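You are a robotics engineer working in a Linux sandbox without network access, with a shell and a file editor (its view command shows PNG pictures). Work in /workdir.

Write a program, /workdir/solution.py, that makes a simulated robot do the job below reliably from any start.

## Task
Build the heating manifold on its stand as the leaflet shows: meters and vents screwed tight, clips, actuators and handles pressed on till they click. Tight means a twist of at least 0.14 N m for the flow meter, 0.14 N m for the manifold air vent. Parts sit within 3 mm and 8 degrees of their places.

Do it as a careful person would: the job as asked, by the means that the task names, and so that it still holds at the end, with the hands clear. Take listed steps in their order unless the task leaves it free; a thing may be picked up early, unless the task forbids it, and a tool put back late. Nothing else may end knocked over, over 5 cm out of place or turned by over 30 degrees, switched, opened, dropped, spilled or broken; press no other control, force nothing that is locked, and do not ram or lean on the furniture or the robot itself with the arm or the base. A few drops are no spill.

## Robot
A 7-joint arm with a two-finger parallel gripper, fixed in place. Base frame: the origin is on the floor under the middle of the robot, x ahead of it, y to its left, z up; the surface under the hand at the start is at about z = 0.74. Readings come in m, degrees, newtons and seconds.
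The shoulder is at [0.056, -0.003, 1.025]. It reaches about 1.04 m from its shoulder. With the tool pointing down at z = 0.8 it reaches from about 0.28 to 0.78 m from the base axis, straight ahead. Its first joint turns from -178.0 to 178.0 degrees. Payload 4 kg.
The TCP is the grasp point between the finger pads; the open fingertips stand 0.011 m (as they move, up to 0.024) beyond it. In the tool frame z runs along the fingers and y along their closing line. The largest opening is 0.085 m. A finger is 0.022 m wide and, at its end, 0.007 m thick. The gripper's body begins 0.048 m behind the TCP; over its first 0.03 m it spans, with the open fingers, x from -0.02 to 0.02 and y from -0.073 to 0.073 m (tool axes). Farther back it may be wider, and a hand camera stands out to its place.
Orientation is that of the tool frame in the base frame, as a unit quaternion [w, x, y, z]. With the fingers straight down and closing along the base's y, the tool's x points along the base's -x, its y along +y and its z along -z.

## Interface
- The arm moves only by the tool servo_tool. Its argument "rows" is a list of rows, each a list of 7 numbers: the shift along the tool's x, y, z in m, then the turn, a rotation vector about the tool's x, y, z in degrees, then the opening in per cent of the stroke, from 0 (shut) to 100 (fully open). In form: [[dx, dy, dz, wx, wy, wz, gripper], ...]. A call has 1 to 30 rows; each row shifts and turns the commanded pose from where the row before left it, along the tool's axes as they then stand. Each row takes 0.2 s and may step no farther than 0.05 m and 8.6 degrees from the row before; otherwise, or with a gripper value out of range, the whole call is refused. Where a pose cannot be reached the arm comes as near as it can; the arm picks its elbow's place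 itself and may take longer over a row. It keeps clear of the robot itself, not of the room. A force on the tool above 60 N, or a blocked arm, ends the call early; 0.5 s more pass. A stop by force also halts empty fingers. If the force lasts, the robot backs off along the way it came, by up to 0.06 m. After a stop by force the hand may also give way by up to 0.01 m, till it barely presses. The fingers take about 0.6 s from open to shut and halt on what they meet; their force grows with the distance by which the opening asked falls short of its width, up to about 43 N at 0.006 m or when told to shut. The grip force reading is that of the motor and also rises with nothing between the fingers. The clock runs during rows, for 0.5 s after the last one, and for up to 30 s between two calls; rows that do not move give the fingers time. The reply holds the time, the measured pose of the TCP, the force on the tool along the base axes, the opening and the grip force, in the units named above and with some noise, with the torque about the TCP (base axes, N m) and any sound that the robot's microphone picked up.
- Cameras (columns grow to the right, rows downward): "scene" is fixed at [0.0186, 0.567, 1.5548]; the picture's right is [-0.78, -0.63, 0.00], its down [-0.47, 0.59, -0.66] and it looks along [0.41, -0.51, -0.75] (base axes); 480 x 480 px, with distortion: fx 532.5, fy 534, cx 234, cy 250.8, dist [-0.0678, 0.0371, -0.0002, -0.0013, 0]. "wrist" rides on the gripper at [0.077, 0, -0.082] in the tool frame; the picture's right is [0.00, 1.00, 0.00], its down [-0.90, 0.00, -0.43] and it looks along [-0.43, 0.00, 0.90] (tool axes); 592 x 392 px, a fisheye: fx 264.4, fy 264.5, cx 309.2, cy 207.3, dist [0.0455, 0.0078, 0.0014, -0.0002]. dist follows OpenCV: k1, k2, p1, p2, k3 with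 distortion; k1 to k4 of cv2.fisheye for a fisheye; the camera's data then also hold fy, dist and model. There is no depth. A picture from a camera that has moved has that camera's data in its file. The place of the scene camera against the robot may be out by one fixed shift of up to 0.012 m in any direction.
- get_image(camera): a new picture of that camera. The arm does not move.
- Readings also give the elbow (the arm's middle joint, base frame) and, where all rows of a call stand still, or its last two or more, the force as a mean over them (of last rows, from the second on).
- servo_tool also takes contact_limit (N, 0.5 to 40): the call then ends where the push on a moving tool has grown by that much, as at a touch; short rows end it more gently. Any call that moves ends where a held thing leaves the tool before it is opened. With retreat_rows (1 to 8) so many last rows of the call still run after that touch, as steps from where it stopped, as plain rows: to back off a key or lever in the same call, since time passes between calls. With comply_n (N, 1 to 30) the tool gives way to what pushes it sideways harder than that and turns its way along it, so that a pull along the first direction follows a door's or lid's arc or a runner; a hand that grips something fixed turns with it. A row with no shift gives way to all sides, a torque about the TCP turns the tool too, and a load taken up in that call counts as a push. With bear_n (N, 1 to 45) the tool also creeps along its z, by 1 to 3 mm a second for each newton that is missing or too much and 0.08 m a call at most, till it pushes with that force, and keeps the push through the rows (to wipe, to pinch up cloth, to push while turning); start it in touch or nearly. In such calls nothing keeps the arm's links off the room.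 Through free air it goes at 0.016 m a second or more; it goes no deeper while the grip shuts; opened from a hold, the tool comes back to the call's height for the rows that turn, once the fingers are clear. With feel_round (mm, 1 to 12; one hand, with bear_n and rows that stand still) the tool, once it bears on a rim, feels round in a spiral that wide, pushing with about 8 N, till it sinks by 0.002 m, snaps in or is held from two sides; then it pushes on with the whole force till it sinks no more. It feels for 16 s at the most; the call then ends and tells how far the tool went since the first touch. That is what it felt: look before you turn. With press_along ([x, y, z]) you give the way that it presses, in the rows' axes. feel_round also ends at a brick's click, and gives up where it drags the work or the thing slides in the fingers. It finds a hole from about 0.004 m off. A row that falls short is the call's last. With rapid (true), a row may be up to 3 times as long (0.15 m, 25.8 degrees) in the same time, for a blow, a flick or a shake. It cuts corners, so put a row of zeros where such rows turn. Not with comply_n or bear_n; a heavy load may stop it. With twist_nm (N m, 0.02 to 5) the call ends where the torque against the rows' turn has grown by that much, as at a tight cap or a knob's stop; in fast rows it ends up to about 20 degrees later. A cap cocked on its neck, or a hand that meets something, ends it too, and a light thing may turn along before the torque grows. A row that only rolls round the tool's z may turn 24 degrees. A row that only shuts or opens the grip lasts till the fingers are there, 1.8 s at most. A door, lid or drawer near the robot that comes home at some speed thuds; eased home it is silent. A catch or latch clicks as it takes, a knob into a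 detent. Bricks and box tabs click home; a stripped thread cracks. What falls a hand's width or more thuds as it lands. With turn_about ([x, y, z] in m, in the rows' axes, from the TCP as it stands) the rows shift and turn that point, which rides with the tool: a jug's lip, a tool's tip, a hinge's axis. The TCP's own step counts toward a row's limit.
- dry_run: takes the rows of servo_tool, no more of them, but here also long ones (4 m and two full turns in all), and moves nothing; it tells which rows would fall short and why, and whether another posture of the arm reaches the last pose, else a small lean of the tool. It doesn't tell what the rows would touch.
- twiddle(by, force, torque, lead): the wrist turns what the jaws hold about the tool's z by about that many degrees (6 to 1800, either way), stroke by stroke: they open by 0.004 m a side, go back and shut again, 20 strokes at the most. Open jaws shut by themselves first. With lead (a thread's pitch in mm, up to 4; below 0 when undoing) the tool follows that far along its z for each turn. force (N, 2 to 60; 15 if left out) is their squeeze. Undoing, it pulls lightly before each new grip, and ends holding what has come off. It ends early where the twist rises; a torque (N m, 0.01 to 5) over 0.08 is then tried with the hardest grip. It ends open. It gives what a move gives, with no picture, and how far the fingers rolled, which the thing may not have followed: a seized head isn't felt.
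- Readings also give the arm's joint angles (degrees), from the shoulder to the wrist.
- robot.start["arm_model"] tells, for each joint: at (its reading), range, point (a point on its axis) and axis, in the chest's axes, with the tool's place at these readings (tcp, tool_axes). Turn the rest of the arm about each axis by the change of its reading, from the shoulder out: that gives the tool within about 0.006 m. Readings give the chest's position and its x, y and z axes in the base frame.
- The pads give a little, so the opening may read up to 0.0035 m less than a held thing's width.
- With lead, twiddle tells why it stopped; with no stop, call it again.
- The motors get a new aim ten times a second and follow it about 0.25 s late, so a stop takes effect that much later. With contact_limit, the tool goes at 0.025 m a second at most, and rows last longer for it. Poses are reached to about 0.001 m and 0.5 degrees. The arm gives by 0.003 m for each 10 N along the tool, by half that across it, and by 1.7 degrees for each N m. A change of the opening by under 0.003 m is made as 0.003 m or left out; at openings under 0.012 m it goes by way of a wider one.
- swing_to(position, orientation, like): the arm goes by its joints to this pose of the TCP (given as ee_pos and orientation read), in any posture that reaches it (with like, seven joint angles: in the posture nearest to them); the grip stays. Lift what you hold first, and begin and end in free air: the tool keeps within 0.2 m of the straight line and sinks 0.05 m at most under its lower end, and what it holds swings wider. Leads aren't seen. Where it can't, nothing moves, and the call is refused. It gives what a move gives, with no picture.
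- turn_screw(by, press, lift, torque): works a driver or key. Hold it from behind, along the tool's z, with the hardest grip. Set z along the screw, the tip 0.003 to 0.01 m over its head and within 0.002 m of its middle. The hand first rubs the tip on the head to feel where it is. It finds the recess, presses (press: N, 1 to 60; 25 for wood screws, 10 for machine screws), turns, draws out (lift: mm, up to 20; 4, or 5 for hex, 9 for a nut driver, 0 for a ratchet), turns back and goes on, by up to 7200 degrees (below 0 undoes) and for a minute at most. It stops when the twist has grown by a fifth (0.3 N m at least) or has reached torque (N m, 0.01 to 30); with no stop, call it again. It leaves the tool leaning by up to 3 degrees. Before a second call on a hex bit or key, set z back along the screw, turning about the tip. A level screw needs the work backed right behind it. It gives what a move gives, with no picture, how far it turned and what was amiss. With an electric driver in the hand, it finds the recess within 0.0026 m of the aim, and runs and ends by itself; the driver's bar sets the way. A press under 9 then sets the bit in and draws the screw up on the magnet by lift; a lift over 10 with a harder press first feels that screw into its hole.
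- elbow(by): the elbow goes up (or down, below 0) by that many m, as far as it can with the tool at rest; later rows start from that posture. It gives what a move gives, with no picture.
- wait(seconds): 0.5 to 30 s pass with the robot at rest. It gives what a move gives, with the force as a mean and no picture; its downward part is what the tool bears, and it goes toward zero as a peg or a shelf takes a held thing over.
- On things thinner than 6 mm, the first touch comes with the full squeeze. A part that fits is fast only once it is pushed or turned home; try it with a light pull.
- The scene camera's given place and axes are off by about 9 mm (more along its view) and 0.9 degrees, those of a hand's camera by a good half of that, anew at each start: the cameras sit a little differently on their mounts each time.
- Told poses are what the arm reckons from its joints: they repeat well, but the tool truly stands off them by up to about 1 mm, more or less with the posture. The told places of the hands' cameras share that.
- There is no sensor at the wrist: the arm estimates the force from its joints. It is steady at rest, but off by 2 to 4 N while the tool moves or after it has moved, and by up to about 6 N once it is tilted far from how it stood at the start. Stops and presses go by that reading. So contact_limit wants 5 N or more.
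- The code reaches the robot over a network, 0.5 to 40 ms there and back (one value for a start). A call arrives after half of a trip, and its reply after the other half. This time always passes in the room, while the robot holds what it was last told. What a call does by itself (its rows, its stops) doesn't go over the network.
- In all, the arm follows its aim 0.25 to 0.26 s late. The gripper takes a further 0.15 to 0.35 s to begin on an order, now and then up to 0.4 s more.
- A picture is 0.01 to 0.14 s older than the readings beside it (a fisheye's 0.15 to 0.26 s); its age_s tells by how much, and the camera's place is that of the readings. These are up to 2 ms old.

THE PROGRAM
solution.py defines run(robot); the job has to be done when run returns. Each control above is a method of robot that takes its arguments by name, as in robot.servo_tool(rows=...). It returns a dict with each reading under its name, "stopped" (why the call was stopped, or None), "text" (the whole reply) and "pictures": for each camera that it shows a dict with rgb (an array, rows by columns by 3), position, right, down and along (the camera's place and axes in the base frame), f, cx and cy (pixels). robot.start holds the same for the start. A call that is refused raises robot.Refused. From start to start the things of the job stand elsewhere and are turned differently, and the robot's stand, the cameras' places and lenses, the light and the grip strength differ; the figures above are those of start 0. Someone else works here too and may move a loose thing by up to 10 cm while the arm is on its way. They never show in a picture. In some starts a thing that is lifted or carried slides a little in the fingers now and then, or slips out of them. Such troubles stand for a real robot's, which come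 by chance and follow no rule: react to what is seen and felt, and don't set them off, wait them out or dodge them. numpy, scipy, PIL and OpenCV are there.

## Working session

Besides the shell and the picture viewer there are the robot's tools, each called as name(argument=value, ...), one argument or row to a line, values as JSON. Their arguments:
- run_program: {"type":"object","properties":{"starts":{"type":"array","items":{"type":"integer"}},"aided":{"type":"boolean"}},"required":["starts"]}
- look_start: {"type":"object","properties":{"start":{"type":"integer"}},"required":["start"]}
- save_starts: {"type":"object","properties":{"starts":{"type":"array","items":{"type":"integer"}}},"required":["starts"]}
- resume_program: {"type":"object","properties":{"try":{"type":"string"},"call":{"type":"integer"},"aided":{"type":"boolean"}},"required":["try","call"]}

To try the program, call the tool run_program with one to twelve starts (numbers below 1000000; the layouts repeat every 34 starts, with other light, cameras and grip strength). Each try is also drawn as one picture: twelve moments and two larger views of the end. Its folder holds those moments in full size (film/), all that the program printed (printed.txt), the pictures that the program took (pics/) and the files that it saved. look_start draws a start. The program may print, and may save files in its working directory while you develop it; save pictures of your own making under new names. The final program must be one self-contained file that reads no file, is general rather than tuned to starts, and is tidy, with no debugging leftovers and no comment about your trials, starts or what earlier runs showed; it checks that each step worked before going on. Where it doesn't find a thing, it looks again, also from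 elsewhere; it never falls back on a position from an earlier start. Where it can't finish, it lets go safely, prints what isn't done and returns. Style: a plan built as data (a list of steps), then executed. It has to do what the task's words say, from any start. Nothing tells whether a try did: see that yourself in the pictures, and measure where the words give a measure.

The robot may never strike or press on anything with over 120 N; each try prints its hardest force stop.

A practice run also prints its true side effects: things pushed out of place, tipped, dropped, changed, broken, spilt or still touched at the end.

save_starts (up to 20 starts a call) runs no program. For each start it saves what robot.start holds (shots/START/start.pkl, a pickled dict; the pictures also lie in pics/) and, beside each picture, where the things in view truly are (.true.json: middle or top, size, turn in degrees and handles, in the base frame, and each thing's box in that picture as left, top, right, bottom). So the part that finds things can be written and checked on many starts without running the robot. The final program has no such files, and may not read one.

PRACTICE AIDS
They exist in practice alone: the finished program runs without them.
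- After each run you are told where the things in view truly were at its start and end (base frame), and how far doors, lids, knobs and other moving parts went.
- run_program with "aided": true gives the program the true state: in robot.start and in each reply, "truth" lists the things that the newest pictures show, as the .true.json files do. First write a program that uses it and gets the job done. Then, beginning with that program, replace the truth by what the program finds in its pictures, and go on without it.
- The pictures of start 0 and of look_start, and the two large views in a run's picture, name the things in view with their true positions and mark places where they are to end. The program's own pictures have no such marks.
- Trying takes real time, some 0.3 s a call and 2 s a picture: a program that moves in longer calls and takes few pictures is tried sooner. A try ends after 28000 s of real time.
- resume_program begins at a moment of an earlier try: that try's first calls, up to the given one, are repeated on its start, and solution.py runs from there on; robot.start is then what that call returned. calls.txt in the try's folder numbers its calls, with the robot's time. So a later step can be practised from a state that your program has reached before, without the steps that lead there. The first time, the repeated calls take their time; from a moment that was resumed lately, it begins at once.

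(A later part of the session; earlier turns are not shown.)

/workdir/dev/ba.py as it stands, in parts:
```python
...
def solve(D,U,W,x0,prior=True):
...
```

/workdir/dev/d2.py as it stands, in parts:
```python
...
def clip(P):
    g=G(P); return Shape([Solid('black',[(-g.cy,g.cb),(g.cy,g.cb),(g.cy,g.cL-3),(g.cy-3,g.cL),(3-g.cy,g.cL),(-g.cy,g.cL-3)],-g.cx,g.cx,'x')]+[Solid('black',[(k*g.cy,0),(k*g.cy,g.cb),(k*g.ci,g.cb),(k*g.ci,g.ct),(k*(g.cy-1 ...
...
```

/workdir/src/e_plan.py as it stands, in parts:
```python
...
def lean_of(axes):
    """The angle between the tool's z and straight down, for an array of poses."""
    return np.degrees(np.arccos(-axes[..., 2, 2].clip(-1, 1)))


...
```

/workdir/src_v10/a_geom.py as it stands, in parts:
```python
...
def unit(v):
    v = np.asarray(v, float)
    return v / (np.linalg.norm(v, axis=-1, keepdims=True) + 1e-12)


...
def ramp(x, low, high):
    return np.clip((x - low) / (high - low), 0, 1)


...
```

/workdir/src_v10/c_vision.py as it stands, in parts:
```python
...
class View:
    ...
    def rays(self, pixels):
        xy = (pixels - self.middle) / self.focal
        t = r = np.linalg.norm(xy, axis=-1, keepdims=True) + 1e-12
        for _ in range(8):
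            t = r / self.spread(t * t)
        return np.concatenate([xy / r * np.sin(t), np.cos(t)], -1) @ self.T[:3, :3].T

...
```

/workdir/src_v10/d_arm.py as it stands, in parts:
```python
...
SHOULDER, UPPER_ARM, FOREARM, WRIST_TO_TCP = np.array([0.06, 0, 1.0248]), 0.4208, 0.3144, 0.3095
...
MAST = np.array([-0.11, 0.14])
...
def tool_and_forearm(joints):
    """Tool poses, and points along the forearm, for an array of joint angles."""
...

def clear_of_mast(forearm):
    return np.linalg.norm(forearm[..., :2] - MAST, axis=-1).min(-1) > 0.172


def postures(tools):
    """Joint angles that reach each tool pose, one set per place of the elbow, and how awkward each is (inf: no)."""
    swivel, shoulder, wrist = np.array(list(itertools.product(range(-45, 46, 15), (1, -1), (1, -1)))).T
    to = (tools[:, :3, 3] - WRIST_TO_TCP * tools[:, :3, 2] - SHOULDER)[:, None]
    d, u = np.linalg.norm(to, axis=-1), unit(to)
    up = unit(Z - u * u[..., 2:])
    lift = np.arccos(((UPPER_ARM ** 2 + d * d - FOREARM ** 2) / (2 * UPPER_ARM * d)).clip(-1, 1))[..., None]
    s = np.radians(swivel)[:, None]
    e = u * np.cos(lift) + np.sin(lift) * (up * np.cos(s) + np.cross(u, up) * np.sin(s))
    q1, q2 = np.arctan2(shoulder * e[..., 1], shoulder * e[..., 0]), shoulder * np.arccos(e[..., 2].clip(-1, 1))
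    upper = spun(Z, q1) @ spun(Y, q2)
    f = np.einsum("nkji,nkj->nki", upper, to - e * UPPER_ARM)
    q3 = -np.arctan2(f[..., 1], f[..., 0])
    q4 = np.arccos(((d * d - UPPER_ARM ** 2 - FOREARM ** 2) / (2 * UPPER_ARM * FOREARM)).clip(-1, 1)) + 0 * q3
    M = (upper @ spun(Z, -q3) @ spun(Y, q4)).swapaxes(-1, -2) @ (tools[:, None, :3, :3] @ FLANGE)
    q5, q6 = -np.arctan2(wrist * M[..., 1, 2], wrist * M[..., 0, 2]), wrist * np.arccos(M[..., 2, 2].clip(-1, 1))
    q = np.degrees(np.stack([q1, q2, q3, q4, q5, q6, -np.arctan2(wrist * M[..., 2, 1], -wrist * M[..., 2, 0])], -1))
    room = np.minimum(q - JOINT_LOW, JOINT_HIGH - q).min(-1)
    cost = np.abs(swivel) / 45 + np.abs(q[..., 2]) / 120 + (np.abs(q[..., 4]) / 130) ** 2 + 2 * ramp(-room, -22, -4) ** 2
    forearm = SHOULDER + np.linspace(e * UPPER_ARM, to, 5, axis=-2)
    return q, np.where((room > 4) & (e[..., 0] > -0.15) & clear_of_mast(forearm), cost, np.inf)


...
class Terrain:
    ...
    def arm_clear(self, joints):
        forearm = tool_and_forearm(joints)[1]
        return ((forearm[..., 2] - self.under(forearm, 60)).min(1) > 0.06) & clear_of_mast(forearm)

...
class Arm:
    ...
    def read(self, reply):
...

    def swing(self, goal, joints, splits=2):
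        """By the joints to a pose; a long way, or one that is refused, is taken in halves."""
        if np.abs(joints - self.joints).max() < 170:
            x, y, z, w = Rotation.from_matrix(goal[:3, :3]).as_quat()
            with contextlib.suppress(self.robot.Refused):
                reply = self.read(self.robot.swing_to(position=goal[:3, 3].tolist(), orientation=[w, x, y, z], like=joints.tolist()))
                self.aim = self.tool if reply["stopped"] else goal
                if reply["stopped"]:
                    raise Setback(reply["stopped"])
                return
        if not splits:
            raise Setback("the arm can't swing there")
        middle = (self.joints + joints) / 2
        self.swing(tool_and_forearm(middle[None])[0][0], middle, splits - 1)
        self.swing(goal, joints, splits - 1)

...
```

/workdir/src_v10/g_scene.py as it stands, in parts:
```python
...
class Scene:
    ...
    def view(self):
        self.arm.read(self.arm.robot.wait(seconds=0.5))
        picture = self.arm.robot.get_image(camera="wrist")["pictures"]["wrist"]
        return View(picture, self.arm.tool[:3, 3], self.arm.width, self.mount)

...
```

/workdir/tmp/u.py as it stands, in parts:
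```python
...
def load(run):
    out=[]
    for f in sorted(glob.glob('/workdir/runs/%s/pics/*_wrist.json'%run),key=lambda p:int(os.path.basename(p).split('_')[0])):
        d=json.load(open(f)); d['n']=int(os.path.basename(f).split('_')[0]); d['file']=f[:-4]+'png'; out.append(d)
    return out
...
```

```bash
cd /workdir; cat > tmp/sw2.py <<'EOF'
import glob,re,ast,numpy as np,sys
from dev.lib import *
from scipy.spatial.transform import Slerp
acc=[];ref=[]
for f in sorted(glob.glob('/workdir/runs/0[34]*/log.txt')):
    L=open(f).read().split('\n'); prev=None
    for i,l in enumerate(L):
        m=re.match(r'(\d+) swing (\S+) ([\d.]+) \[(.*?)\] F .* q \[(.*?)\] w (\S+) (\S+)',l)
        if m:
            cur=(int(m[1]),float(m[3]),np.array(m[5].split(','),float))
            held=0.005<float(m[6])<0.06 and float(m[7])>8
            if prev and cur[0]==prev[0]+1 and 'stopped' not in l:
                acc.append((prev[2],cur[2],cur[1]-prev[1]-0.757-0.05*np.abs(cur[2]-prev[2]).max(),held,f.split('/')[-2],cur[0]))
            prev=cur
        m=re.match(r'REFUSED swing_to (\S+) (.*?) (\[.*?\]) (\[.*?\]) (\{.*\})',l)
        if m: ref.append((np.array(ast.literal_eval(m[3])),np.array(ast.literal_eval(m[5])['like']),m[1],m[2],f.split('/')[-2]))
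def feat(a,b):
    s=np.linspace(0,1,41); T=tool_and_forearm(a+s[:,None]*(b-a))[0]; p=T[:,:3,3]
    R=Rotation.from_matrix(T[:,:3,:3]); S=Slerp([0,1],R[[0,-1]])(s)
    dev=np.degrees((R*S.inv()).magnitude()).max()
    up=T[:,2,:3]; tilt0=np.degrees(np.arccos((up@up[0]).clip(-1,1))); tilt1=np.degrees(np.arccos((up@up[-1]).clip(-1,1)))
    lean=lean_of(T)
    ch=unit(p[-1]-p[0]); off=np.linalg.norm(np.cross(p-p[0],ch),axis=1).max()
    off2=np.linalg.norm(p-(p[0]+s[:,None]*(p[-1]-p[0])),axis=1).max()
    return np.array([dev,tilt0.max()-tilt0[-1],tilt1.max()-tilt1[0],lean.max()-max(lean[0],lean[-1]),lean.max(),tilt0[-1],off*1000,off2*1000,(min(p[0,2],p[-1,2])-p[:,2].min())*1000,p[:,2].min()*1000])
np.set_printoptions(linewidth=200,suppress=True,precision=0)
print('dev t0 t1 dlean lean tilt off off2 sink zmin')
if __name__=='__main__':
  for r in ref: print(r[2][-8:],feat(r[0],r[1]),np.int32(r[0]),np.int32(r[1]),r[3][:12])
  F=np.array([feat(a[0],a[1]) for a in acc]); held=np.array([a[3] for a in acc]); slow=np.array([a[2]>0.9 for a in acc])
  for name,k in(('held',held&~slow),('free',~held&~slow)):
    print(name,k.sum()); print(np.percentile(F[k],[0,50,90,99,100],axis=0))
  for i in np.nonzero(slow)[0]: print('slow',held[i],round(acc[i][2],1),F[i],np.int32(acc[i][0]),np.int32(acc[i][1]))
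EOF
./py -m tmp.sw2 > tmp/sw2.txt; head -62 tmp/sw2.txt | cut -c1-170; tail -32 tmp/sw2.txt | cut -c1-170
```

```text
dev t0 t1 dlean lean tilt off off2 sink zmin
el<carry [179.   0.   1.   0.  55.  90.  84.  89.   0. 902.] [ 70  27   5 112 112 -26  98] [ 12  24   0 125  32 -26 -19] it found no 
g<travel [  6.   0.   0.   0.  55.  66.  26.  27.   0. 940.] [ 38  25  -1 118  73 -24  39] [ 12  24   0 125  32 -26 -19] it found no 
el<carry [ 11.   0.   0.   0.  55.  90.  31.  44.   2. 818.] [ 28  52   0  78 -48  47 -75] [ 56  35   0 111 -50 -28  30] it found no 
el<carry [ 21.   0.   0.   0.  55.  55. 168. 173.   0. 817.] [ 59  61   1  77 -65 -22  46] [58 12  0 85  0 83 46] it found no 
el<carry [ 17.   0.   0.   0.  50.  90. 153. 192.   0. 825.] [ 35  40 -15 118 -52 -27  39] [-52  38 -21  58 -30 112 -63] it found no 
el<carry [ 22.   0.   0.   0.  50.  90. 131. 148.  34. 818.] [-46  31  -4 123  64 -33 -28] [-16  57   0  62  27  89  38] it found no 
g<travel [  5.   0.   0.   0.  50.  54.  15.  38.   0. 819.] [-46  31  -4 123  64 -33 -28] [-31  44  -2  93  46  28   5] it found no 
el<carry [  7.   0.   0.   0.  55.  90.  33.  59.  17. 803.] [-39  37  -2 117 -75  31 -46] [  5  31   0 121 -86 -48  33] it found no 
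g<travel [  2.   0.   0.   0.  35.  50.  15.  15.  13. 803.] [-39  37  -2 117 -75  31 -46] [-17  34  -1 119 -81  -8  -6] it found no 
g<travel [  2.   0.   0.   0.  55.  52.   8.  14.   0. 816.] [-16  34   0 119 -79  -7  -7] [  5  31   0 121 -86 -48  33] it found no 
el<carry [ 32.   0.  10.  10.  45.  35. 162. 216.   0. 861.] [ 68  32   2 114 100 -22 112] [ 66  35   0  65   0  80 112] it found no 
g<travel [  7.   4.   0.   3.  45.   8.  47.  67.   0. 861.] [ 68  32   2 114 100 -22 112] [ 67  33   1  89  50  28 112] it found no 
el<carry [179.   0.   1.   0.  50.  90.  26.  35.   0. 820.] [-15  36   0 129 -65  44 -20] [-21  54   0  71 -46  81 129] it found no 
<look_at [  6.   0.   0.   0.  18.  18.  17.  18.  13. 930.] [63 45  0 59 17 81 53] [ 39  39   0  71 -18  71 -33] it found no 
<look_at [  6.   0.   0.   0.  18.  18.  17.  18.  13. 930.] [62 45  0 59 17 81 53] [ 39  39   0  71 -18  71 -33] it found no 
<look_at [  5.   0.   0.   0.  36.  31.  38.  39.  21. 906.] [62 45  0 59 17 81 53] [ 26  46   0  68 -34  79 -15] it found no 
<look_at [177.   9.   2.   0.  36.  40.  17.  18.   8. 918.] [ 12  56  -2  47 -28  95 -12] [ 31  28   0  91  -6  42 152] it found no 
g<travel [  7.   0.   2.   0.  18.  19.  19.  19.   0. 913.] [63 42 -2 55  0 83 -9] [  42   69    0   15  -18   96 -164] it found no 
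<look_at [177.   4.   0.   0.  18.  18.  24.  24.   0. 863.] [ 87  28  -1 110  27  43 130] [ 65  12   0  85   0  83 -16] it found no 
<look_at [  7.   0.   2.   0.  18.  18.  62.  62.   0. 873.] [ 65  12   0  84   0  83 -15] [  42   70    0   18  -17   91 -162] it found no 
g<travel [  2.   0.   0.   0.  18.  34.   1.   1.   0. 858.] [  48   66    0   30  -12   69 -135] [50 62  0 36 -5 65 -4] it found no 
g<travel [  2.   0.   0.   0.  18.  34.   0.   1.   0. 874.] [49 62 -2 36 -3 65 -5] [ 52  57   0  43   2  61 126] it found no 
<look_at [  3.   0.   0.   0.  18.  29.   2.   2.   0. 857.] [  48   67   -2   29   -9   69 -137] [ 54  66   0  26   1  75 -24] it found no 
<look_at [  3.   0.   0.   0.  18.  29.   1.   3.   0. 856.] [ 53  67  -2  25   4  75 -24] [58 67  0 28 15 74 88] it found no 
<look_at [  4.   0.   0.   0.  36.  31.  27.  27.  18. 909.] [75 55  0 50 30 93 11] [ 25  46   0  57 -17  82 -52] it found no 
<look_at [  3.   0.   0.   0.  18.  29.   3.   3.   0. 859.] [  49   66    0   30  -12   69 -136] [ 53  66   0  27   1  74 -24] it found no 
<look_at [  3.   0.   0.   0.  18.  29.   1.   3.   0. 857.] [ 53  66   0  27   1  75 -24] [58 66  0 29 15 74 88] it found no 
ch_round [  5.   1.   0.   0.  18.  23.  46.  49.   0. 932.] [38 27  0 92 -2 42 -7] [  20   67    0   12   -2   95 -153] it found no 
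g<travel [  8.   0.   0.   0.  19.  32.   6.  15.   0. 812.] [ 28  66   0  31  17  77 118] [ 21  59   0  55 -15  51   6] it found no 
el<carry [ 16.   0.   0.   0.  55.  90.  39.  39.   0. 833.] [  7  38   0 110 -31  58 -29] [-22  56   0  69 -49  84 131] it found no 
<look_at [179.   0.   6.   0.  36.  26.  50.  53.  25. 905.] [26 23 -2 99 22 54 77] [-15  32   0  97 -38  66 -24] it found no 
<look_at [176.  14.   0.   0.  36.  19.  38.  41.  22. 908.] [-32  39   0  83 -29  79 -16] [  8  19   0 106  20  45 128] it found no 
<look_at [179.   0.   6.   0.  36.  26.  50.  53.  25. 905.] [27 23 -1 99 22 54 78] [-15  32   0  97 -38  66 -24] it found no 
<look_at [176.  14.   0.   0.  36.  19.  38.  41.  21. 907.] [-32  39   0  83 -30  79 -17] [  8  19   0 106  20  45 128] it found no 
<look_at [ 24.   8.   0.   0.  36.  31.  82.  82.  12. 838.] [  53   24    1  119   47   51 -116] [  2  20   0 131 -39  19  34] it found no 
<look_at [179.   0.   6.   0.  36.  26.  51.  53.  25. 905.] [26 23 -3 99 22 54 78] [-15  32   0  97 -38  66 -24] it found no 
<look_at [176.  14.   0.   0.  36.  19.  38.  41.  22. 908.] [-32  39   0  83 -30  79 -16] [  8  19   0 106  20  45 128] it found no 
<look_at [  5.   0.   0.   0.  36.  47.  30.  41.  11. 894.] [-18  34   0  99 -37  65  71] [ 20  16   0 109  10  36 152] it found no 
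<look_at [179.   0.   6.   0.  36.  26.  51.  54.  25. 905.] [26 23 -3 99 23 54 77] [-15  32   0  97 -38  66 -24] it found no 
<look_at [176.  14.   0.   0.  36.  19.  38.  41.  21. 907.] [-32  39   0  83 -29  79 -16] [  8  19   0 106  20  45 128] it found no 
<look_at [ 24.   8.   0.   0.  36.  31.  83.  83.  29. 820.] [  54   30    3  121   51   46 -124] [  2  20   0 131 -39  19  34] it found no 
el<carry [  8.   0.   0.   0.  50.  90.   5.   5.   0. 800.] [-58  81  -4  20 -45  84 101] [-56  77   0  26 -35  95 -60] it found no 
el<carry [ 18.   7.  13.  17.  59.  10. 163. 166.   0. 986.] [  24   27   10   98  120  -30 -100] [-10  32   0  82  34  37 -72] it found no 
g<travel [  4.   0.   0.   0.  59.  17.  50.  50.   0. 986.] [  24   27   10   98  120  -30 -100] [  6  29   5  90  77   3 -86] it found no 
el<carry [ 15.   0.   0.   0.  38.  30.  59. 105.   1. 826.] [-75  34   2 128  78 -31 125] [-70  31   0 104   8  36 138] it found no 
el<carry [  1.   0.   0.   0.  43.  60.  11.  14.   8. 814.] [ 44  42  18 105  74  -9  97] [ 28  42   0 111  37 -19  54] it found no 
g<travel [  0.   0.   0.   0.  37.  32.   3.   4.   0. 814.] [ 44  42  18 105  74  -9  97] [ 36  42   9 108  55 -14  75] it found no 
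el<carry [ 13.   0.   0.   0.  35.  26.  71. 101.   0. 821.] [-69  38   0 115  80 -19 130] [-76  41   0  91  11  41 139] it found no 
el<carry [  7.   0.   0.   0.  45.  61.  70.  82.   1. 821.] [ 67  40   0 124 -64 -36  18] [  6  29   0  95 -38  36 -36] it found no 
el<carry [ 13.   0.   0.   1.  43.  65.  62.  76.   0. 902.] [  58   21    0  133 -107  -43   37] [ 16  16   0 114 -47  16 -49] it found no 
g<travel [  3.   0.   0.   1.  42.  27.  21.  21.   0. 941.] [ 38  18   1 124 -78 -12  -5] [ 16  16   0 114 -47  16 -49] it found no 
el<carry [ 14.   0.   0.   0.  47.  27.  80. 104.   0. 875.] [-21  37  -5 102  87 -20  97] [-21  44   0  75  19  43 126] it found no 
g<travel [  3.   0.   0.   0.  47.  10.  24.  29.   0. 908.] [-21  37  -5 102  87 -20  97] [-21  41  -2  89  53  11 111] it found no 
el<carry [ 15.   0.   0.   0.  55.  25.  69. 110.   0. 839.] [-40  46   0 106  92 -50 -33] [-36  46   0  84  19  20 -26] it found no 
el<carry [ 11.   0.   0.   0.  47.  45.  52.  62.   0. 821.] [49 69  0 46 54 48 90] [ 17  61   0  12   1 101  91] it found no 
el<carry [179.   0.   1.   0.  50.  90.  11.  22.   0. 812.] [-52  36   0 126 -78  40 -25] [-48  54   0  90 -51  67 144] it found no 
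el<carry [ 32.   0.  10.  10.  45.  35. 161. 216.   0. 861.] [ 67  32   1 114 100 -21 111] [ 66  35   0  65   0  80 111] it found no 
g<travel [  7.   4.   0.   3.  45.   8.  47.  67.   0. 861.] [ 67  32   1 114 100 -21 111] [ 66  33   0  89  50  29 111] it found no 
el<carry [179.   0.   1.   0.  50.  90.  25.  35.   0. 819.] [-16  36   0 129 -64  44 -20] [-21  54   0  71 -46  81 129] it found no 
el<carry [  9.   0.   0.   0.  45.  57.  10.  47.   9. 849.] [ 23  36   0 117 -82 -34  37] [  1  41   0  93 -48  23 -21] it found no 
el<carry [ 10.   0.   0.   0.  42.  66.  83.  83.   7. 816.] [ 10  36   1 131 -83 -38  17] [-34  29   0  98 -46  32 -43] it found no 
el<carry [  16.    0.    0.    1.   56.   25.  146.  156.    0. 1011.] [ 10  21  -6 112  91 -32 -60] [-15  23   0  93  27  37 -32] it found no 
g<travel [   4.    0.    0.    1.   56.   11.   47.   47.    0. 1020.] [ 10  21  -6 112  91 -32 -60] [ -2  22  -3 103  59   2 -46] it found no 
el<carry [  8.   0.   0.   0.  45.  48.  19.  36.  14. 805.] [100  40   0 126 -51 -35  14] [ 79  35   0 109 -23  19 -47] it found no 
el<carry [  4.   0.   0.   0.  55.  60.  32.  34.   0. 980.] [ 67  23  -1 103  47  23  17] [ 28  18   0 112  71 -14 -61] it found no 
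g<travel [   1.    0.    0.    0.   55.   32.    9.   10.    0. 1017.] [ 49  20   1 108  54   3 -17] [ 28  18   0 112  71 -14 -61] it found no 
held 1363
[[   0.    0.    0.    0.    0.    0.    0.    0.    0.  787.]
 [   2.    0.    0.    0.   42.   28.    7.    8.    0.  868.]
 [   6.    0.    0.    0.   55.   63.   22.   26.    5.  979.]
 [   9.    0.    0.    0.   56.   68.   58.   62.   22. 1028.]
 [  14.    2.    0.    3.   63.   76.   97.  105.   40. 1103.]]
free 2152
[[   0.    0.    0.    0.    0.    0.    0.    0.    0.  789.]
 [   2.    0.    0.    0.   26.   23.    6.    7.    0.  849.]
 [   7.    0.    0.    0.   42.   40.   19.   27.    6.  968.]
 [  14.    1.    0.    0.   52.   63.   51.   65.   13. 1016.]
 [ 180.    7.    6.    5.   72.   90.  123.  184.   31. 1104.]]
slow False 1.1 [  0.   0.   0.   0.   0.   0.  49.  50.   0. 857.] [55 12  1 85  0 83 78] [15 42  1 81 -1 57 76]
slow False 1.0 [  1.   0.   0.   0.  33.  34.  11.  14.   0. 821.] [56 62 -1 55 34 76 52] [39 47 -2 59  1 74 49]
slow True 1.1 [  1.   0.   0.   0.  18.  15.   0.   1.   0. 933.] [ 31  30   3  90 -14  49 -66] [  37   28    3   92   -7   43 -150]
slow True 1.4 [  3.   0.   0.   0.  36.  51.   6.  21.   0. 816.] [ 21  59   1  56 -16  51   7] [  14   52    1   80  -50   25 -105]
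slow True 1.2 [ 14.   0.   0.   0.  56.  43.  40. 107.   9. 854.] [-52  41   2  87  21  36  -4] [-63  35  -1 129  74 -49 -18]
slow True 2.0 [  2.   0.   0.   0.  50.  52.  17.  18.   0. 921.] [ 23  21   0 112 -31  32 -21] [ 54  12   1 128 -31 -11  25]
slow True 2.6 [  3.   0.   0.   1.  56.  68.  12.  13.   0. 983.] [-23  22  -8 120  74 -27  45] [ -9  19  -2 113  98 -40 115]
slow True 0.9 [  2.   0.   0.   0.  44.  31.  15.  16.   0. 864.] [ 85  41 -10 101 -75 -11  12] [ 68  37  -1  93 -63  23 -22]
slow True 1.2 [  4.   0.   0.   0.  55.  45.  20.  29.   2. 809.] [  0  32 -29 118  34  12  45] [ -7  49  -2 125  53 -50  -4]
slow True 1.1 [  3.   0.   0.   0.  36.  23.  16.  20.   0. 841.] [ 30  35  -2 116  69 -13   5] [ 49  36  -1 106  40  17  37]
slow True 1.4 [ 10.   0.   0.   0.  55.  61.  35.  54.  10. 850.] [  8  51   0  72 -34  33 -31] [ 10  38   3 120 -52 -38  20]
slow True 3.7 [  6.   0.   0.   0.  55.  72.  21.  22.   0. 960.] [ 50  25  -2 120  69 -29  45] [ 22  11  -1 113 102 -30  99]
slow True 1.1 [  1.   0.   0.   0.  50.  37.   4.   5.   0. 980.] [ 52  18   0 120  86 -20  64] [ 39  12  -2 117  99 -14  93]
slow True 3.1 [  4.   0.   0.   0.  54.  71.  10.  11.   0. 965.] [ 41  24   0 118  81 -30  33] [ 24  17  -2 106 106 -28  94]
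slow True 2.1 [  8.   0.   0.   0.  50.  52.  21.  40.  12. 831.] [ 38  36  -1 104  21  17  52] [ 21  39   0 127  50 -40 -14]
```

```bash
cd /workdir; cat > tmp/hd.py <<'EOF'
from tmp.u import *
D={d['n']:d for d in load('050_start182')}
A=np.zeros((3,3));b=np.zeros(3);R=[]
for n,px in ((24,(239,220)),(32,(210,243)),(44,(112,368)),(50,(147,344))):
    v=view(D[n]); r=unit(v.rays(np.array([px],float))[0]); P=np.eye(3)-np.outer(r,r); A+=P; b+=P@v.eye; R.append((P,v.eye))
x=np.linalg.solve(A,b); print(x,[round(np.linalg.norm(P@(x-e))*1000,1) for P,e in R])
import re
Q=[]
for f in sorted(glob.glob('/workdir/runs/0[34]*/log.txt')):
    for m in re.finditer(r' q \[(.*?)\]',open(f).read()): Q.append(np.array(m[1].split(','),float))
Q=np.array(Q); F=tool_and_forearm(Q)[1]
d=np.linalg.norm(F-x,axis=-1).min(1); dm=np.linalg.norm(F[...,:2]-MAST,axis=-1).min(1)
print(np.round(np.sort(d)[:400:20],3)); print(np.round(np.sort(dm)[:400:20],3))
for i in np.argsort(d)[:6]: print(Q[i],round(d[i],3),round(dm[i],3),np.round(F[i,0],3))
q=np.array([[89.7,31.4,1.4,114.6,-24.8,-1.4,2.3]]); F=tool_and_forearm(q)[1]; print(np.linalg.norm(F-x,axis=-1).min(1))
# the blocked pose: all swivels
for n in (1248,1255):
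    d={d['n']:d for d in load('049_start182')}
    k=[m for m in d if abs(m-n)<3]; print(n,k)
    for m in k:
        T=view(d[m]).tool; print(np.round(T,3))
        q,c=postures(T[None])
        for qq,cc in zip(q[0],c[0]):
            f=tool_and_forearm(qq[None])[1][0]
            if qq[1]>0 and abs(qq[4])<=90: print('  ',np.int32(qq),round(cc,1),np.round(f[0],2),round(np.linalg.norm(f-x,axis=-1).min(),3),round(np.linalg.norm(f[:,:2]-MAST,axis=-1).min(),3))
EOF
./py -m tmp.hd
```

```text
[0.03 0.17 1.53] [np.float64(1.2), np.float64(1.9), np.float64(1.0), np.float64(0.9)]
[0.12 0.13 0.13 0.13 0.14 0.14 0.14 0.15 0.15 0.15 0.15 0.15 0.16 0.16 0.16 0.16 0.16 0.17 0.17 0.17]
[0.17 0.18 0.19 0.19 0.19 0.19 0.2  0.2  0.2  0.21 0.21 0.21 0.21 0.21 0.21 0.21 0.22 0.22 0.22 0.22]
[  84.   19.   -1.  120.   29.   69. -133.] 0.117 0.184 [0.07 0.14 1.42]
[ 86.  16.   0. 103.  -2.  44.   5.] 0.117 0.18 [0.07 0.12 1.43]
[ 82.  18.   0. 122.   0.  40.  68.] 0.118 0.188 [0.08 0.13 1.43]
[82. 20. -1. 89.  1. 71. 67.] 0.119 0.19 [0.08 0.14 1.42]
[  81.   17.   -1.   93.    0.   70. -112.] 0.12 0.19 [0.08 0.12 1.43]
[ -98.  -21.  -46.  126.  -34.   62. -143.] 0.121 0.191 [0.08 0.15 1.42]
[0.15]
1248 []
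1255 [1254]
[[ 0.96 -0.26 -0.    0.4 ]
 [-0.26 -0.96  0.    0.47]
 [-0.   -0.   -1.    0.98]
 [ 0.    0.    0.    1.  ]]
   [ 76  49  57  58 -40  89 -46] 1.6 [0.13 0.31 1.3 ] 0.288 0.298
   [ 71  45  39  58 -27  84 -53] 1.0 [0.16 0.28 1.32] 0.263 0.302
   [ 63  41  20  58 -13  81 -60] 0.5 [0.19 0.25 1.34] 0.255 0.316
   [ 54  40   0  58   0  80 -69] 0.0 [0.22 0.22 1.34] 0.267 0.341
   [ 44  41 -20  58  13  81 -77] 0.5 [0.26 0.2  1.34] 0.295 0.374
   [ 37  45 -39  58  26  84 -85] 1.0 [0.3  0.18 1.32] 0.334 0.41
   [ 31  49 -57  58  39  89 -92] 1.6 [0.33 0.17 1.3 ] 0.378 0.445
```

```bash
cd /workdir; cat > tmp/sw3.py <<'EOF'
import glob,re,ast,numpy as np
from dev.lib import *
np.set_printoptions(linewidth=200,suppress=True,precision=0)
n=0;sing=0;R=[]
for f in sorted(glob.glob('/workdir/runs/0[34]*/log.txt')):
    L=open(f).read().split('\n')
    for i,l in enumerate(L):
        m=re.match(r'REFUSED swing_to (\S+) (.*?) (\[.*?\]) (\[.*?\]) (\{.*\})',l)
        if m:
            a,b=np.array(ast.literal_eval(m[3])),np.array(ast.literal_eval(m[5])['like'])
            if f.split('/')[-2]>'038': R.append((a,b))
            k=re.match(r'(\d+) swing (\S+) ([\d.]+) \[(.*?)\] F .* q \[(.*?)\]',L[i+1])
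            if k and 'stopped' not in L[i+1]:
                q=np.array(k[5].split(','),float); n+=1
                if np.abs(q-(a+b)/2).max()>6: print(f.split('/')[-2],k[1],a,b,(a+b)/2,q)
        k=re.match(r'(\d+) swing (\S+) ([\d.]+) \[(.*?)\] F .* q \[(.*?)\]',l)
        if k:
            q=np.array(k[5].split(','),float); sing+=abs(q[5])<6
            if abs(q[2])>70: print('J3',f.split('/')[-2],k[1],q)
print(n,sing,len(R))
A=np.array([r[0] for r in R]);B=np.array([r[1] for r in R])
print('cross',((A[:,5]*B[:,5])<0).sum(),'either<12',(np.minimum(A[:,5],B[:,5])<12).sum())
for a,b in R:
    if min(a[5],b[5])>=12: print(a,b)
EOF
./py -m tmp.sw3 | cut -c1-200 | head -70
```

```text
032_start0 1496 [-76.  34.   2. 128.  78. -31. 125.] [-70.  32.   0. 104.   8.  37. 138.] [-73.  33.   1. 116.  43.   3. 132.] [-75.  33.  -1. 116.  50.   3. 126.]
032_start1 1105 [ 67.  41.   1. 124. -64. -36.  19.] [  6.  30.  -0.  95. -38.  37. -37.] [ 37.  35.   0. 110. -51.   0.  -9.] [ 37.  35.   1. 110. -58.   0.  -3.]
038_start6 537 [ -50.   44.  -27.   72. -116.  -17.   97.] [ -61.   44.  -14.   90. -100.   15.   30.] [ -55.   44.  -20.   81. -108.   -1.   64.] [ -55.   44.  -19.   80. -119.    0.   74.]
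039_start47 846 [ 80.  36.   2. 134. -58. -35.  12.] [ 25.  19.  -0. 107. -33.  37. -49.] [ 52.  28.   1. 120. -46.   1. -18.] [ 52.  28.   1. 121. -69.   1.   5.]
040_start56 725 [-49.  34.  -2. 129.  63. -37. -20.] [ -7.  28.   0. 100.  35.  34.  39.] [-28.  31.  -1. 114.  49.  -2.  10.] [-28.  31.   0. 115.  56.  -2.   2.]
040_start59 675 [-57.  40.  -2. 127.  66. -38. -15.] [-35.  43.  -0.  90.  35.  36.  26.] [-46.  42.  -1. 109.  51.  -1.   5.] [-45.  42.   0. 109.  59.  -2.  -3.]
040_start62 1300 [ 54.  27.  -2. 101. -36.  15. -38.] [ 42.  14.  -0. 121. -47. -13.  39.] [ 48.  20.  -1. 111. -42.   1.   0.] [ 48.  20.  -1. 111. -29.   1. -13.]
042_start97 895 [  78.   45.    0.   70.  -23.   43. -147.] [  73.   21.   -0.  119.  -80.  -34. -130.] [  76.   33.    0.   95.  -52.    4. -138.] [  74.   33.   -1.   94.  -45.    4. -144.]
042_start99 1244 [ 39.  38.   2.  89.  70.  10. -71.] [  13.   24.    0.  114.  130.  -12. -117.] [ 26.  31.   1. 101. 100.  -1. -94.] [ 28.  30.   4. 102.  86.  -2. -80.]
138 64 110
cross 83 either<12 96
[-52.  37.   0. 127. -78.  40. -25.] [-49.  54.   0.  91. -52.  67. 144.]
[-16.  37.  -0. 129. -65.  44. -21.] [-21.  54.  -0.  71. -46.  81. 130.]
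[ -7.  42.  -0. 121. -95.  41. -24.] [ -9.  51.  -0.  98. -57.  56. 143.]
[50. 69.  2. 48. 53. 48. 91.] [ 18.  62.   0.  13.   2. 101.  91.]
[-77.  31.   3. 125. -36.  59. -20.] [-81.  52.  -0.  86. -49.  73. 139.]
[-15.  63.  16.  32.  14. 112.  24.] [-57.  70.   0.  55. -38.  97. 142.]
[-15.  63.  15.  32.  14. 113.  23.] [-57.  70.  -0.  55. -38.  97. 142.]
[50. 69.  2. 47. 53. 48. 91.] [ 18.  62.   0.  12.   2. 102.  91.]
[ -6.  67.  -2.  52. -51.  44.  86.] [-31.  58.  -0.  67. -50.  67. -63.]
[-26.  78.  -4.  35. -53.  76. 108.] [-26.  76.   0.  28. -31.  93. -61.]
[ 43.  68.  -5.  11. -30. 112. 104.] [ -9.  38.  -0.  80. -48.  92. -53.]
[-78.  31.   3. 125. -36.  59. -20.] [-81.  52.  -0.  86. -49.  73. 139.]
[-15.  63.  16.  31.  14. 113.  24.] [-57.  70.  -0.  55. -38.  97. 142.]
[ 41.  33.  -1. 115.   2.  68.   1.] [  77.   56.   -0.   85.   34.   87. -154.]
```

```bash
cd /workdir; grep -c "can't swing" runs/0[34]*/printed.txt | grep -v ":0"; cat > tmp/e.py <<'EOF'
from dev.ed import *
sub('d_arm','''def clear_of_mast(forearm):
    return np.linalg.norm(forearm[..., :2] - MAST, axis=-1).min(-1) > 0.172
''','''def from_mast(forearm):
    """How much farther than it must the forearm stays from the robot's mast."""
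    return np.linalg.norm(forearm[..., :2] - MAST, axis=-1).min(-1) - 0.172
''')
sub('d_arm','''    forearm = SHOULDER + np.linspace(e * UPPER_ARM, to, 5, axis=-2)
    return q, np.where((room > 4) & (e[..., 0] > -0.15) & clear_of_mast(forearm), cost, np.inf)''','''    spare = from_mast(SHOULDER + np.linspace(e * UPPER_ARM, to, 5, axis=-2))
    return q, np.where((room > 4) & (e[..., 0] > -0.15) & (spare > 0), cost + 1.5 * ramp(-spare, -0.06, 0), np.inf)''')
sub('d_arm','''> 0.06) & clear_of_mast(forearm)''','''> 0.06) & (from_mast(forearm) > 0)''')
sub('d_arm','''    def swing(self, goal, joints, splits=2):
        """By the joints to a pose; a long way, or one that is refused, is taken in halves."""''','''    def swing(self, goal, joints, splits=3):
        """By the joints to a pose; a long way, or one that is refused, is split, but not where the wrist is straight."""''')
sub('d_arm','''        middle = (self.joints + joints) / 2
        self.swing(tool_and''','''        middle = max((self.joints + share * (joints - self.joints) for share in (0.5, 0.35, 0.65)), key=lambda q: min(abs(q[5]), 10))
        self.swing(tool_and''')
EOF
./py -m tmp.e; grep -n "clear_of_mast" src/* dev/*.py; grep -n "def ramp" -A3 src/a_geom.py; cat dev/real.py; cat dev/mk.sh dev/fin.sh; nproc
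```

```text
runs/040_start54/printed.txt:1
runs/045_start148/printed.txt:1
runs/046_start153/printed.txt:1
runs/047_start164/printed.txt:1
runs/047_start167/printed.txt:1
runs/048_start191/printed.txt:1
72:def ramp(x, low, high):
73-    return np.clip((x - low) / (high - low), 0, 1)
74-
75-
"""kinematic dry run on the real layouts: real.py n..."""
from dev.kin import *
def scene_rec(n):
    for p in ('037','036','035','034','032'):
        if glob.glob('/workdir/runs/%s_start%d'%(p,n)):
            K=[]; f=open('/workdir/runs/%s_start%d/keep.pkl'%(p,n),'rb')
            while True:
                k=pickle.load(f)
                if k[1]=='scene': return k
def real(n):
    rec=scene_rec(n); job=job_at(rec); job.scene.arm=job.arm=FakeArm(); job.hand=Hand(job.arm,job.scene)
    job.done={STEPS[i]:job.scene.things[j] for i,j in rec[4].items()}; return job
if __name__=='__main__':
    for n in map(int,sys.argv[1:]):
        job=real(n); STAT.clear(); NOTE.clear(); t=time.time(); miss=[k.name for k in job.scene.missing()]
        try: job.build()
        except Setback as e: NOTE.append('GAVE UP '+str(e))
        c=collections.Counter(n.split('[')[0] for n in NOTE)
        print(n,miss,'done',len(job.done),'moves',len(STAT['moves']),'deg',int(sum(STAT['deg'])),'%ds'%(time.time()-t),dict(c),flush=True)
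#!/bin/bash
# mk.sh [devfile] | mk.sh RUNPREFIX NDONE
cd /workdir
if [ -n "$2" ]; then cat src/[a-z]_*.py dev/proxy.py > solution.py; echo "RESUME=('$1',$2)" >> solution.py
else cat src/[a-z]_*.py dev/proxy.py ${1:+dev/$1.py} > solution.py; fi
(cd tmp; python3 -c "import sys; sys.path.insert(0,'..'); import solution")
#!/bin/bash
# fin.sh: the clean, final solution.py
cd /workdir; cat src/[a-z]_*.py | grep -v '# DBG$' > solution.py
(cd tmp; python3 -c "import sys; sys.path.insert(0,'..'); import solution"); grep -n -w -e log -e keep -e DBG -e Proxy solution.py | grep -v -e np.log -e 'keep\b[^(]' -e 'keep$' -e 'log lightness' -e 'log of' -e 'log likel'; wc -l solution.py
2
```

```bash
cd /workdir; (timeout 400 ./py -m dev.real 12 4 20 21 24 > tmp/r1.txt 2>&1 &) ; timeout 400 ./py -m dev.real 27 28 29 31 33 > tmp/r2.txt 2>&1; sleep 5; cat tmp/r1.txt tmp/r2.txt
```

```text
12 [] done 19 moves 40 deg 13789 77s {'ASIDE actuator ': 1, 'ASIDE lock ring ': 1}
4 [] done 19 moves 35 deg 11376 37s {}
20 [] done 19 moves 33 deg 11263 40s {'ASIDE flow meter ': 1, 'ASIDE lock ring ': 1}
21 [] done 19 moves 35 deg 11436 40s {'ASIDE saddle clip ': 1, 'PUSH blue handle ': 1}
24 [] done 19 moves 34 deg 11491 41s {'ASIDE actuator ': 1, 'ASIDE flow meter ': 2}
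27 [] done 19 moves 37 deg 12704 82s {'ASIDE actuator ': 1, 'ASIDE blue handle ': 1, 'PUSH red handle ': 1, 'ASIDE red handle ': 1}
28 [] done 19 moves 36 deg 12543 44s {'ASIDE air vent ': 1, 'ASIDE saddle clip ': 1, 'ASIDE flow meter ': 1}
29 [] done 19 moves 29 deg 10936 39s {'ASIDE actuator ': 1, 'ASIDE lock ring ': 1, 'ASIDE saddle clip ': 2}
31 [] done 19 moves 39 deg 12948 57s {'ASIDE actuator ': 1}
33 [] done 19 moves 34 deg 11421 43s {'ASIDE air vent ': 1}
```

```bash
cd /workdir; diff -r src src_v10; dev/fin.sh; rm -rf src_v11; cp -r src src_v11; cp solution.py solution_v11.py; pgrep -af python | head; ls runs | tail -3; free -m
```

```text
diff -r src/d_arm.py src_v10/d_arm.py
29,31c29,30
< def from_mast(forearm):
<     """How much farther than it must the forearm stays from the robot's mast."""
<     return np.linalg.norm(forearm[..., :2] - MAST, axis=-1).min(-1) - 0.172
---
> def clear_of_mast(forearm):
>     return np.linalg.norm(forearm[..., :2] - MAST, axis=-1).min(-1) > 0.172
53,54c52,53
<     spare = from_mast(SHOULDER + np.linspace(e * UPPER_ARM, to, 5, axis=-2))
<     return q, np.where((room > 4) & (e[..., 0] > -0.15) & (spare > 0), cost + 1.5 * ramp(-spare, -0.06, 0), np.inf)
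---
>     forearm = SHOULDER + np.linspace(e * UPPER_ARM, to, 5, axis=-2)
>     return q, np.where((room > 4) & (e[..., 0] > -0.15) & clear_of_mast(forearm), cost, np.inf)
166c165
<         return ((forearm[..., 2] - self.under(forearm, 60)).min(1) > 0.06) & (from_mast(forearm) > 0)
---
>         return ((forearm[..., 2] - self.under(forearm, 60)).min(1) > 0.06) & clear_of_mast(forearm)
285,286c284,285
<     def swing(self, goal, joints, splits=3):
<         """By the joints to a pose; a long way, or one that is refused, is split, but not where the wrist is straight."""
---
>     def swing(self, goal, joints, splits=2):
>         """By the joints to a pose; a long way, or one that is refused, is taken in halves."""
297c296
<         middle = max((self.joints + share * (joints - self.joints) for share in (0.5, 0.35, 0.65)), key=lambda q: min(abs(q[5]), 10))
---
>         middle = (self.joints + joints) / 2
diff -r src/e_plan.py src_v10/e_plan.py
246c246
<         y, level = apply(inverse(stand), thing.centre)[1], at_rest(thing.kind, thing.T)[0]
---
>         y = apply(inverse(stand), thing.centre)[1]
254c254
<                 there = Thing(thing.kind, dropped(thing.kind.shape, path[-1:] @ level, self.beside.ground)[0])
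---
>                 there = Thing(thing.kind, path[-1] @ thing.T)
2405 solution.py
049_start182
050_start182
051_start182
               total        used        free      shared  buff/cache   available
Mem:            3987         433        3425          13         417        3554
Swap:              0           0           0
```

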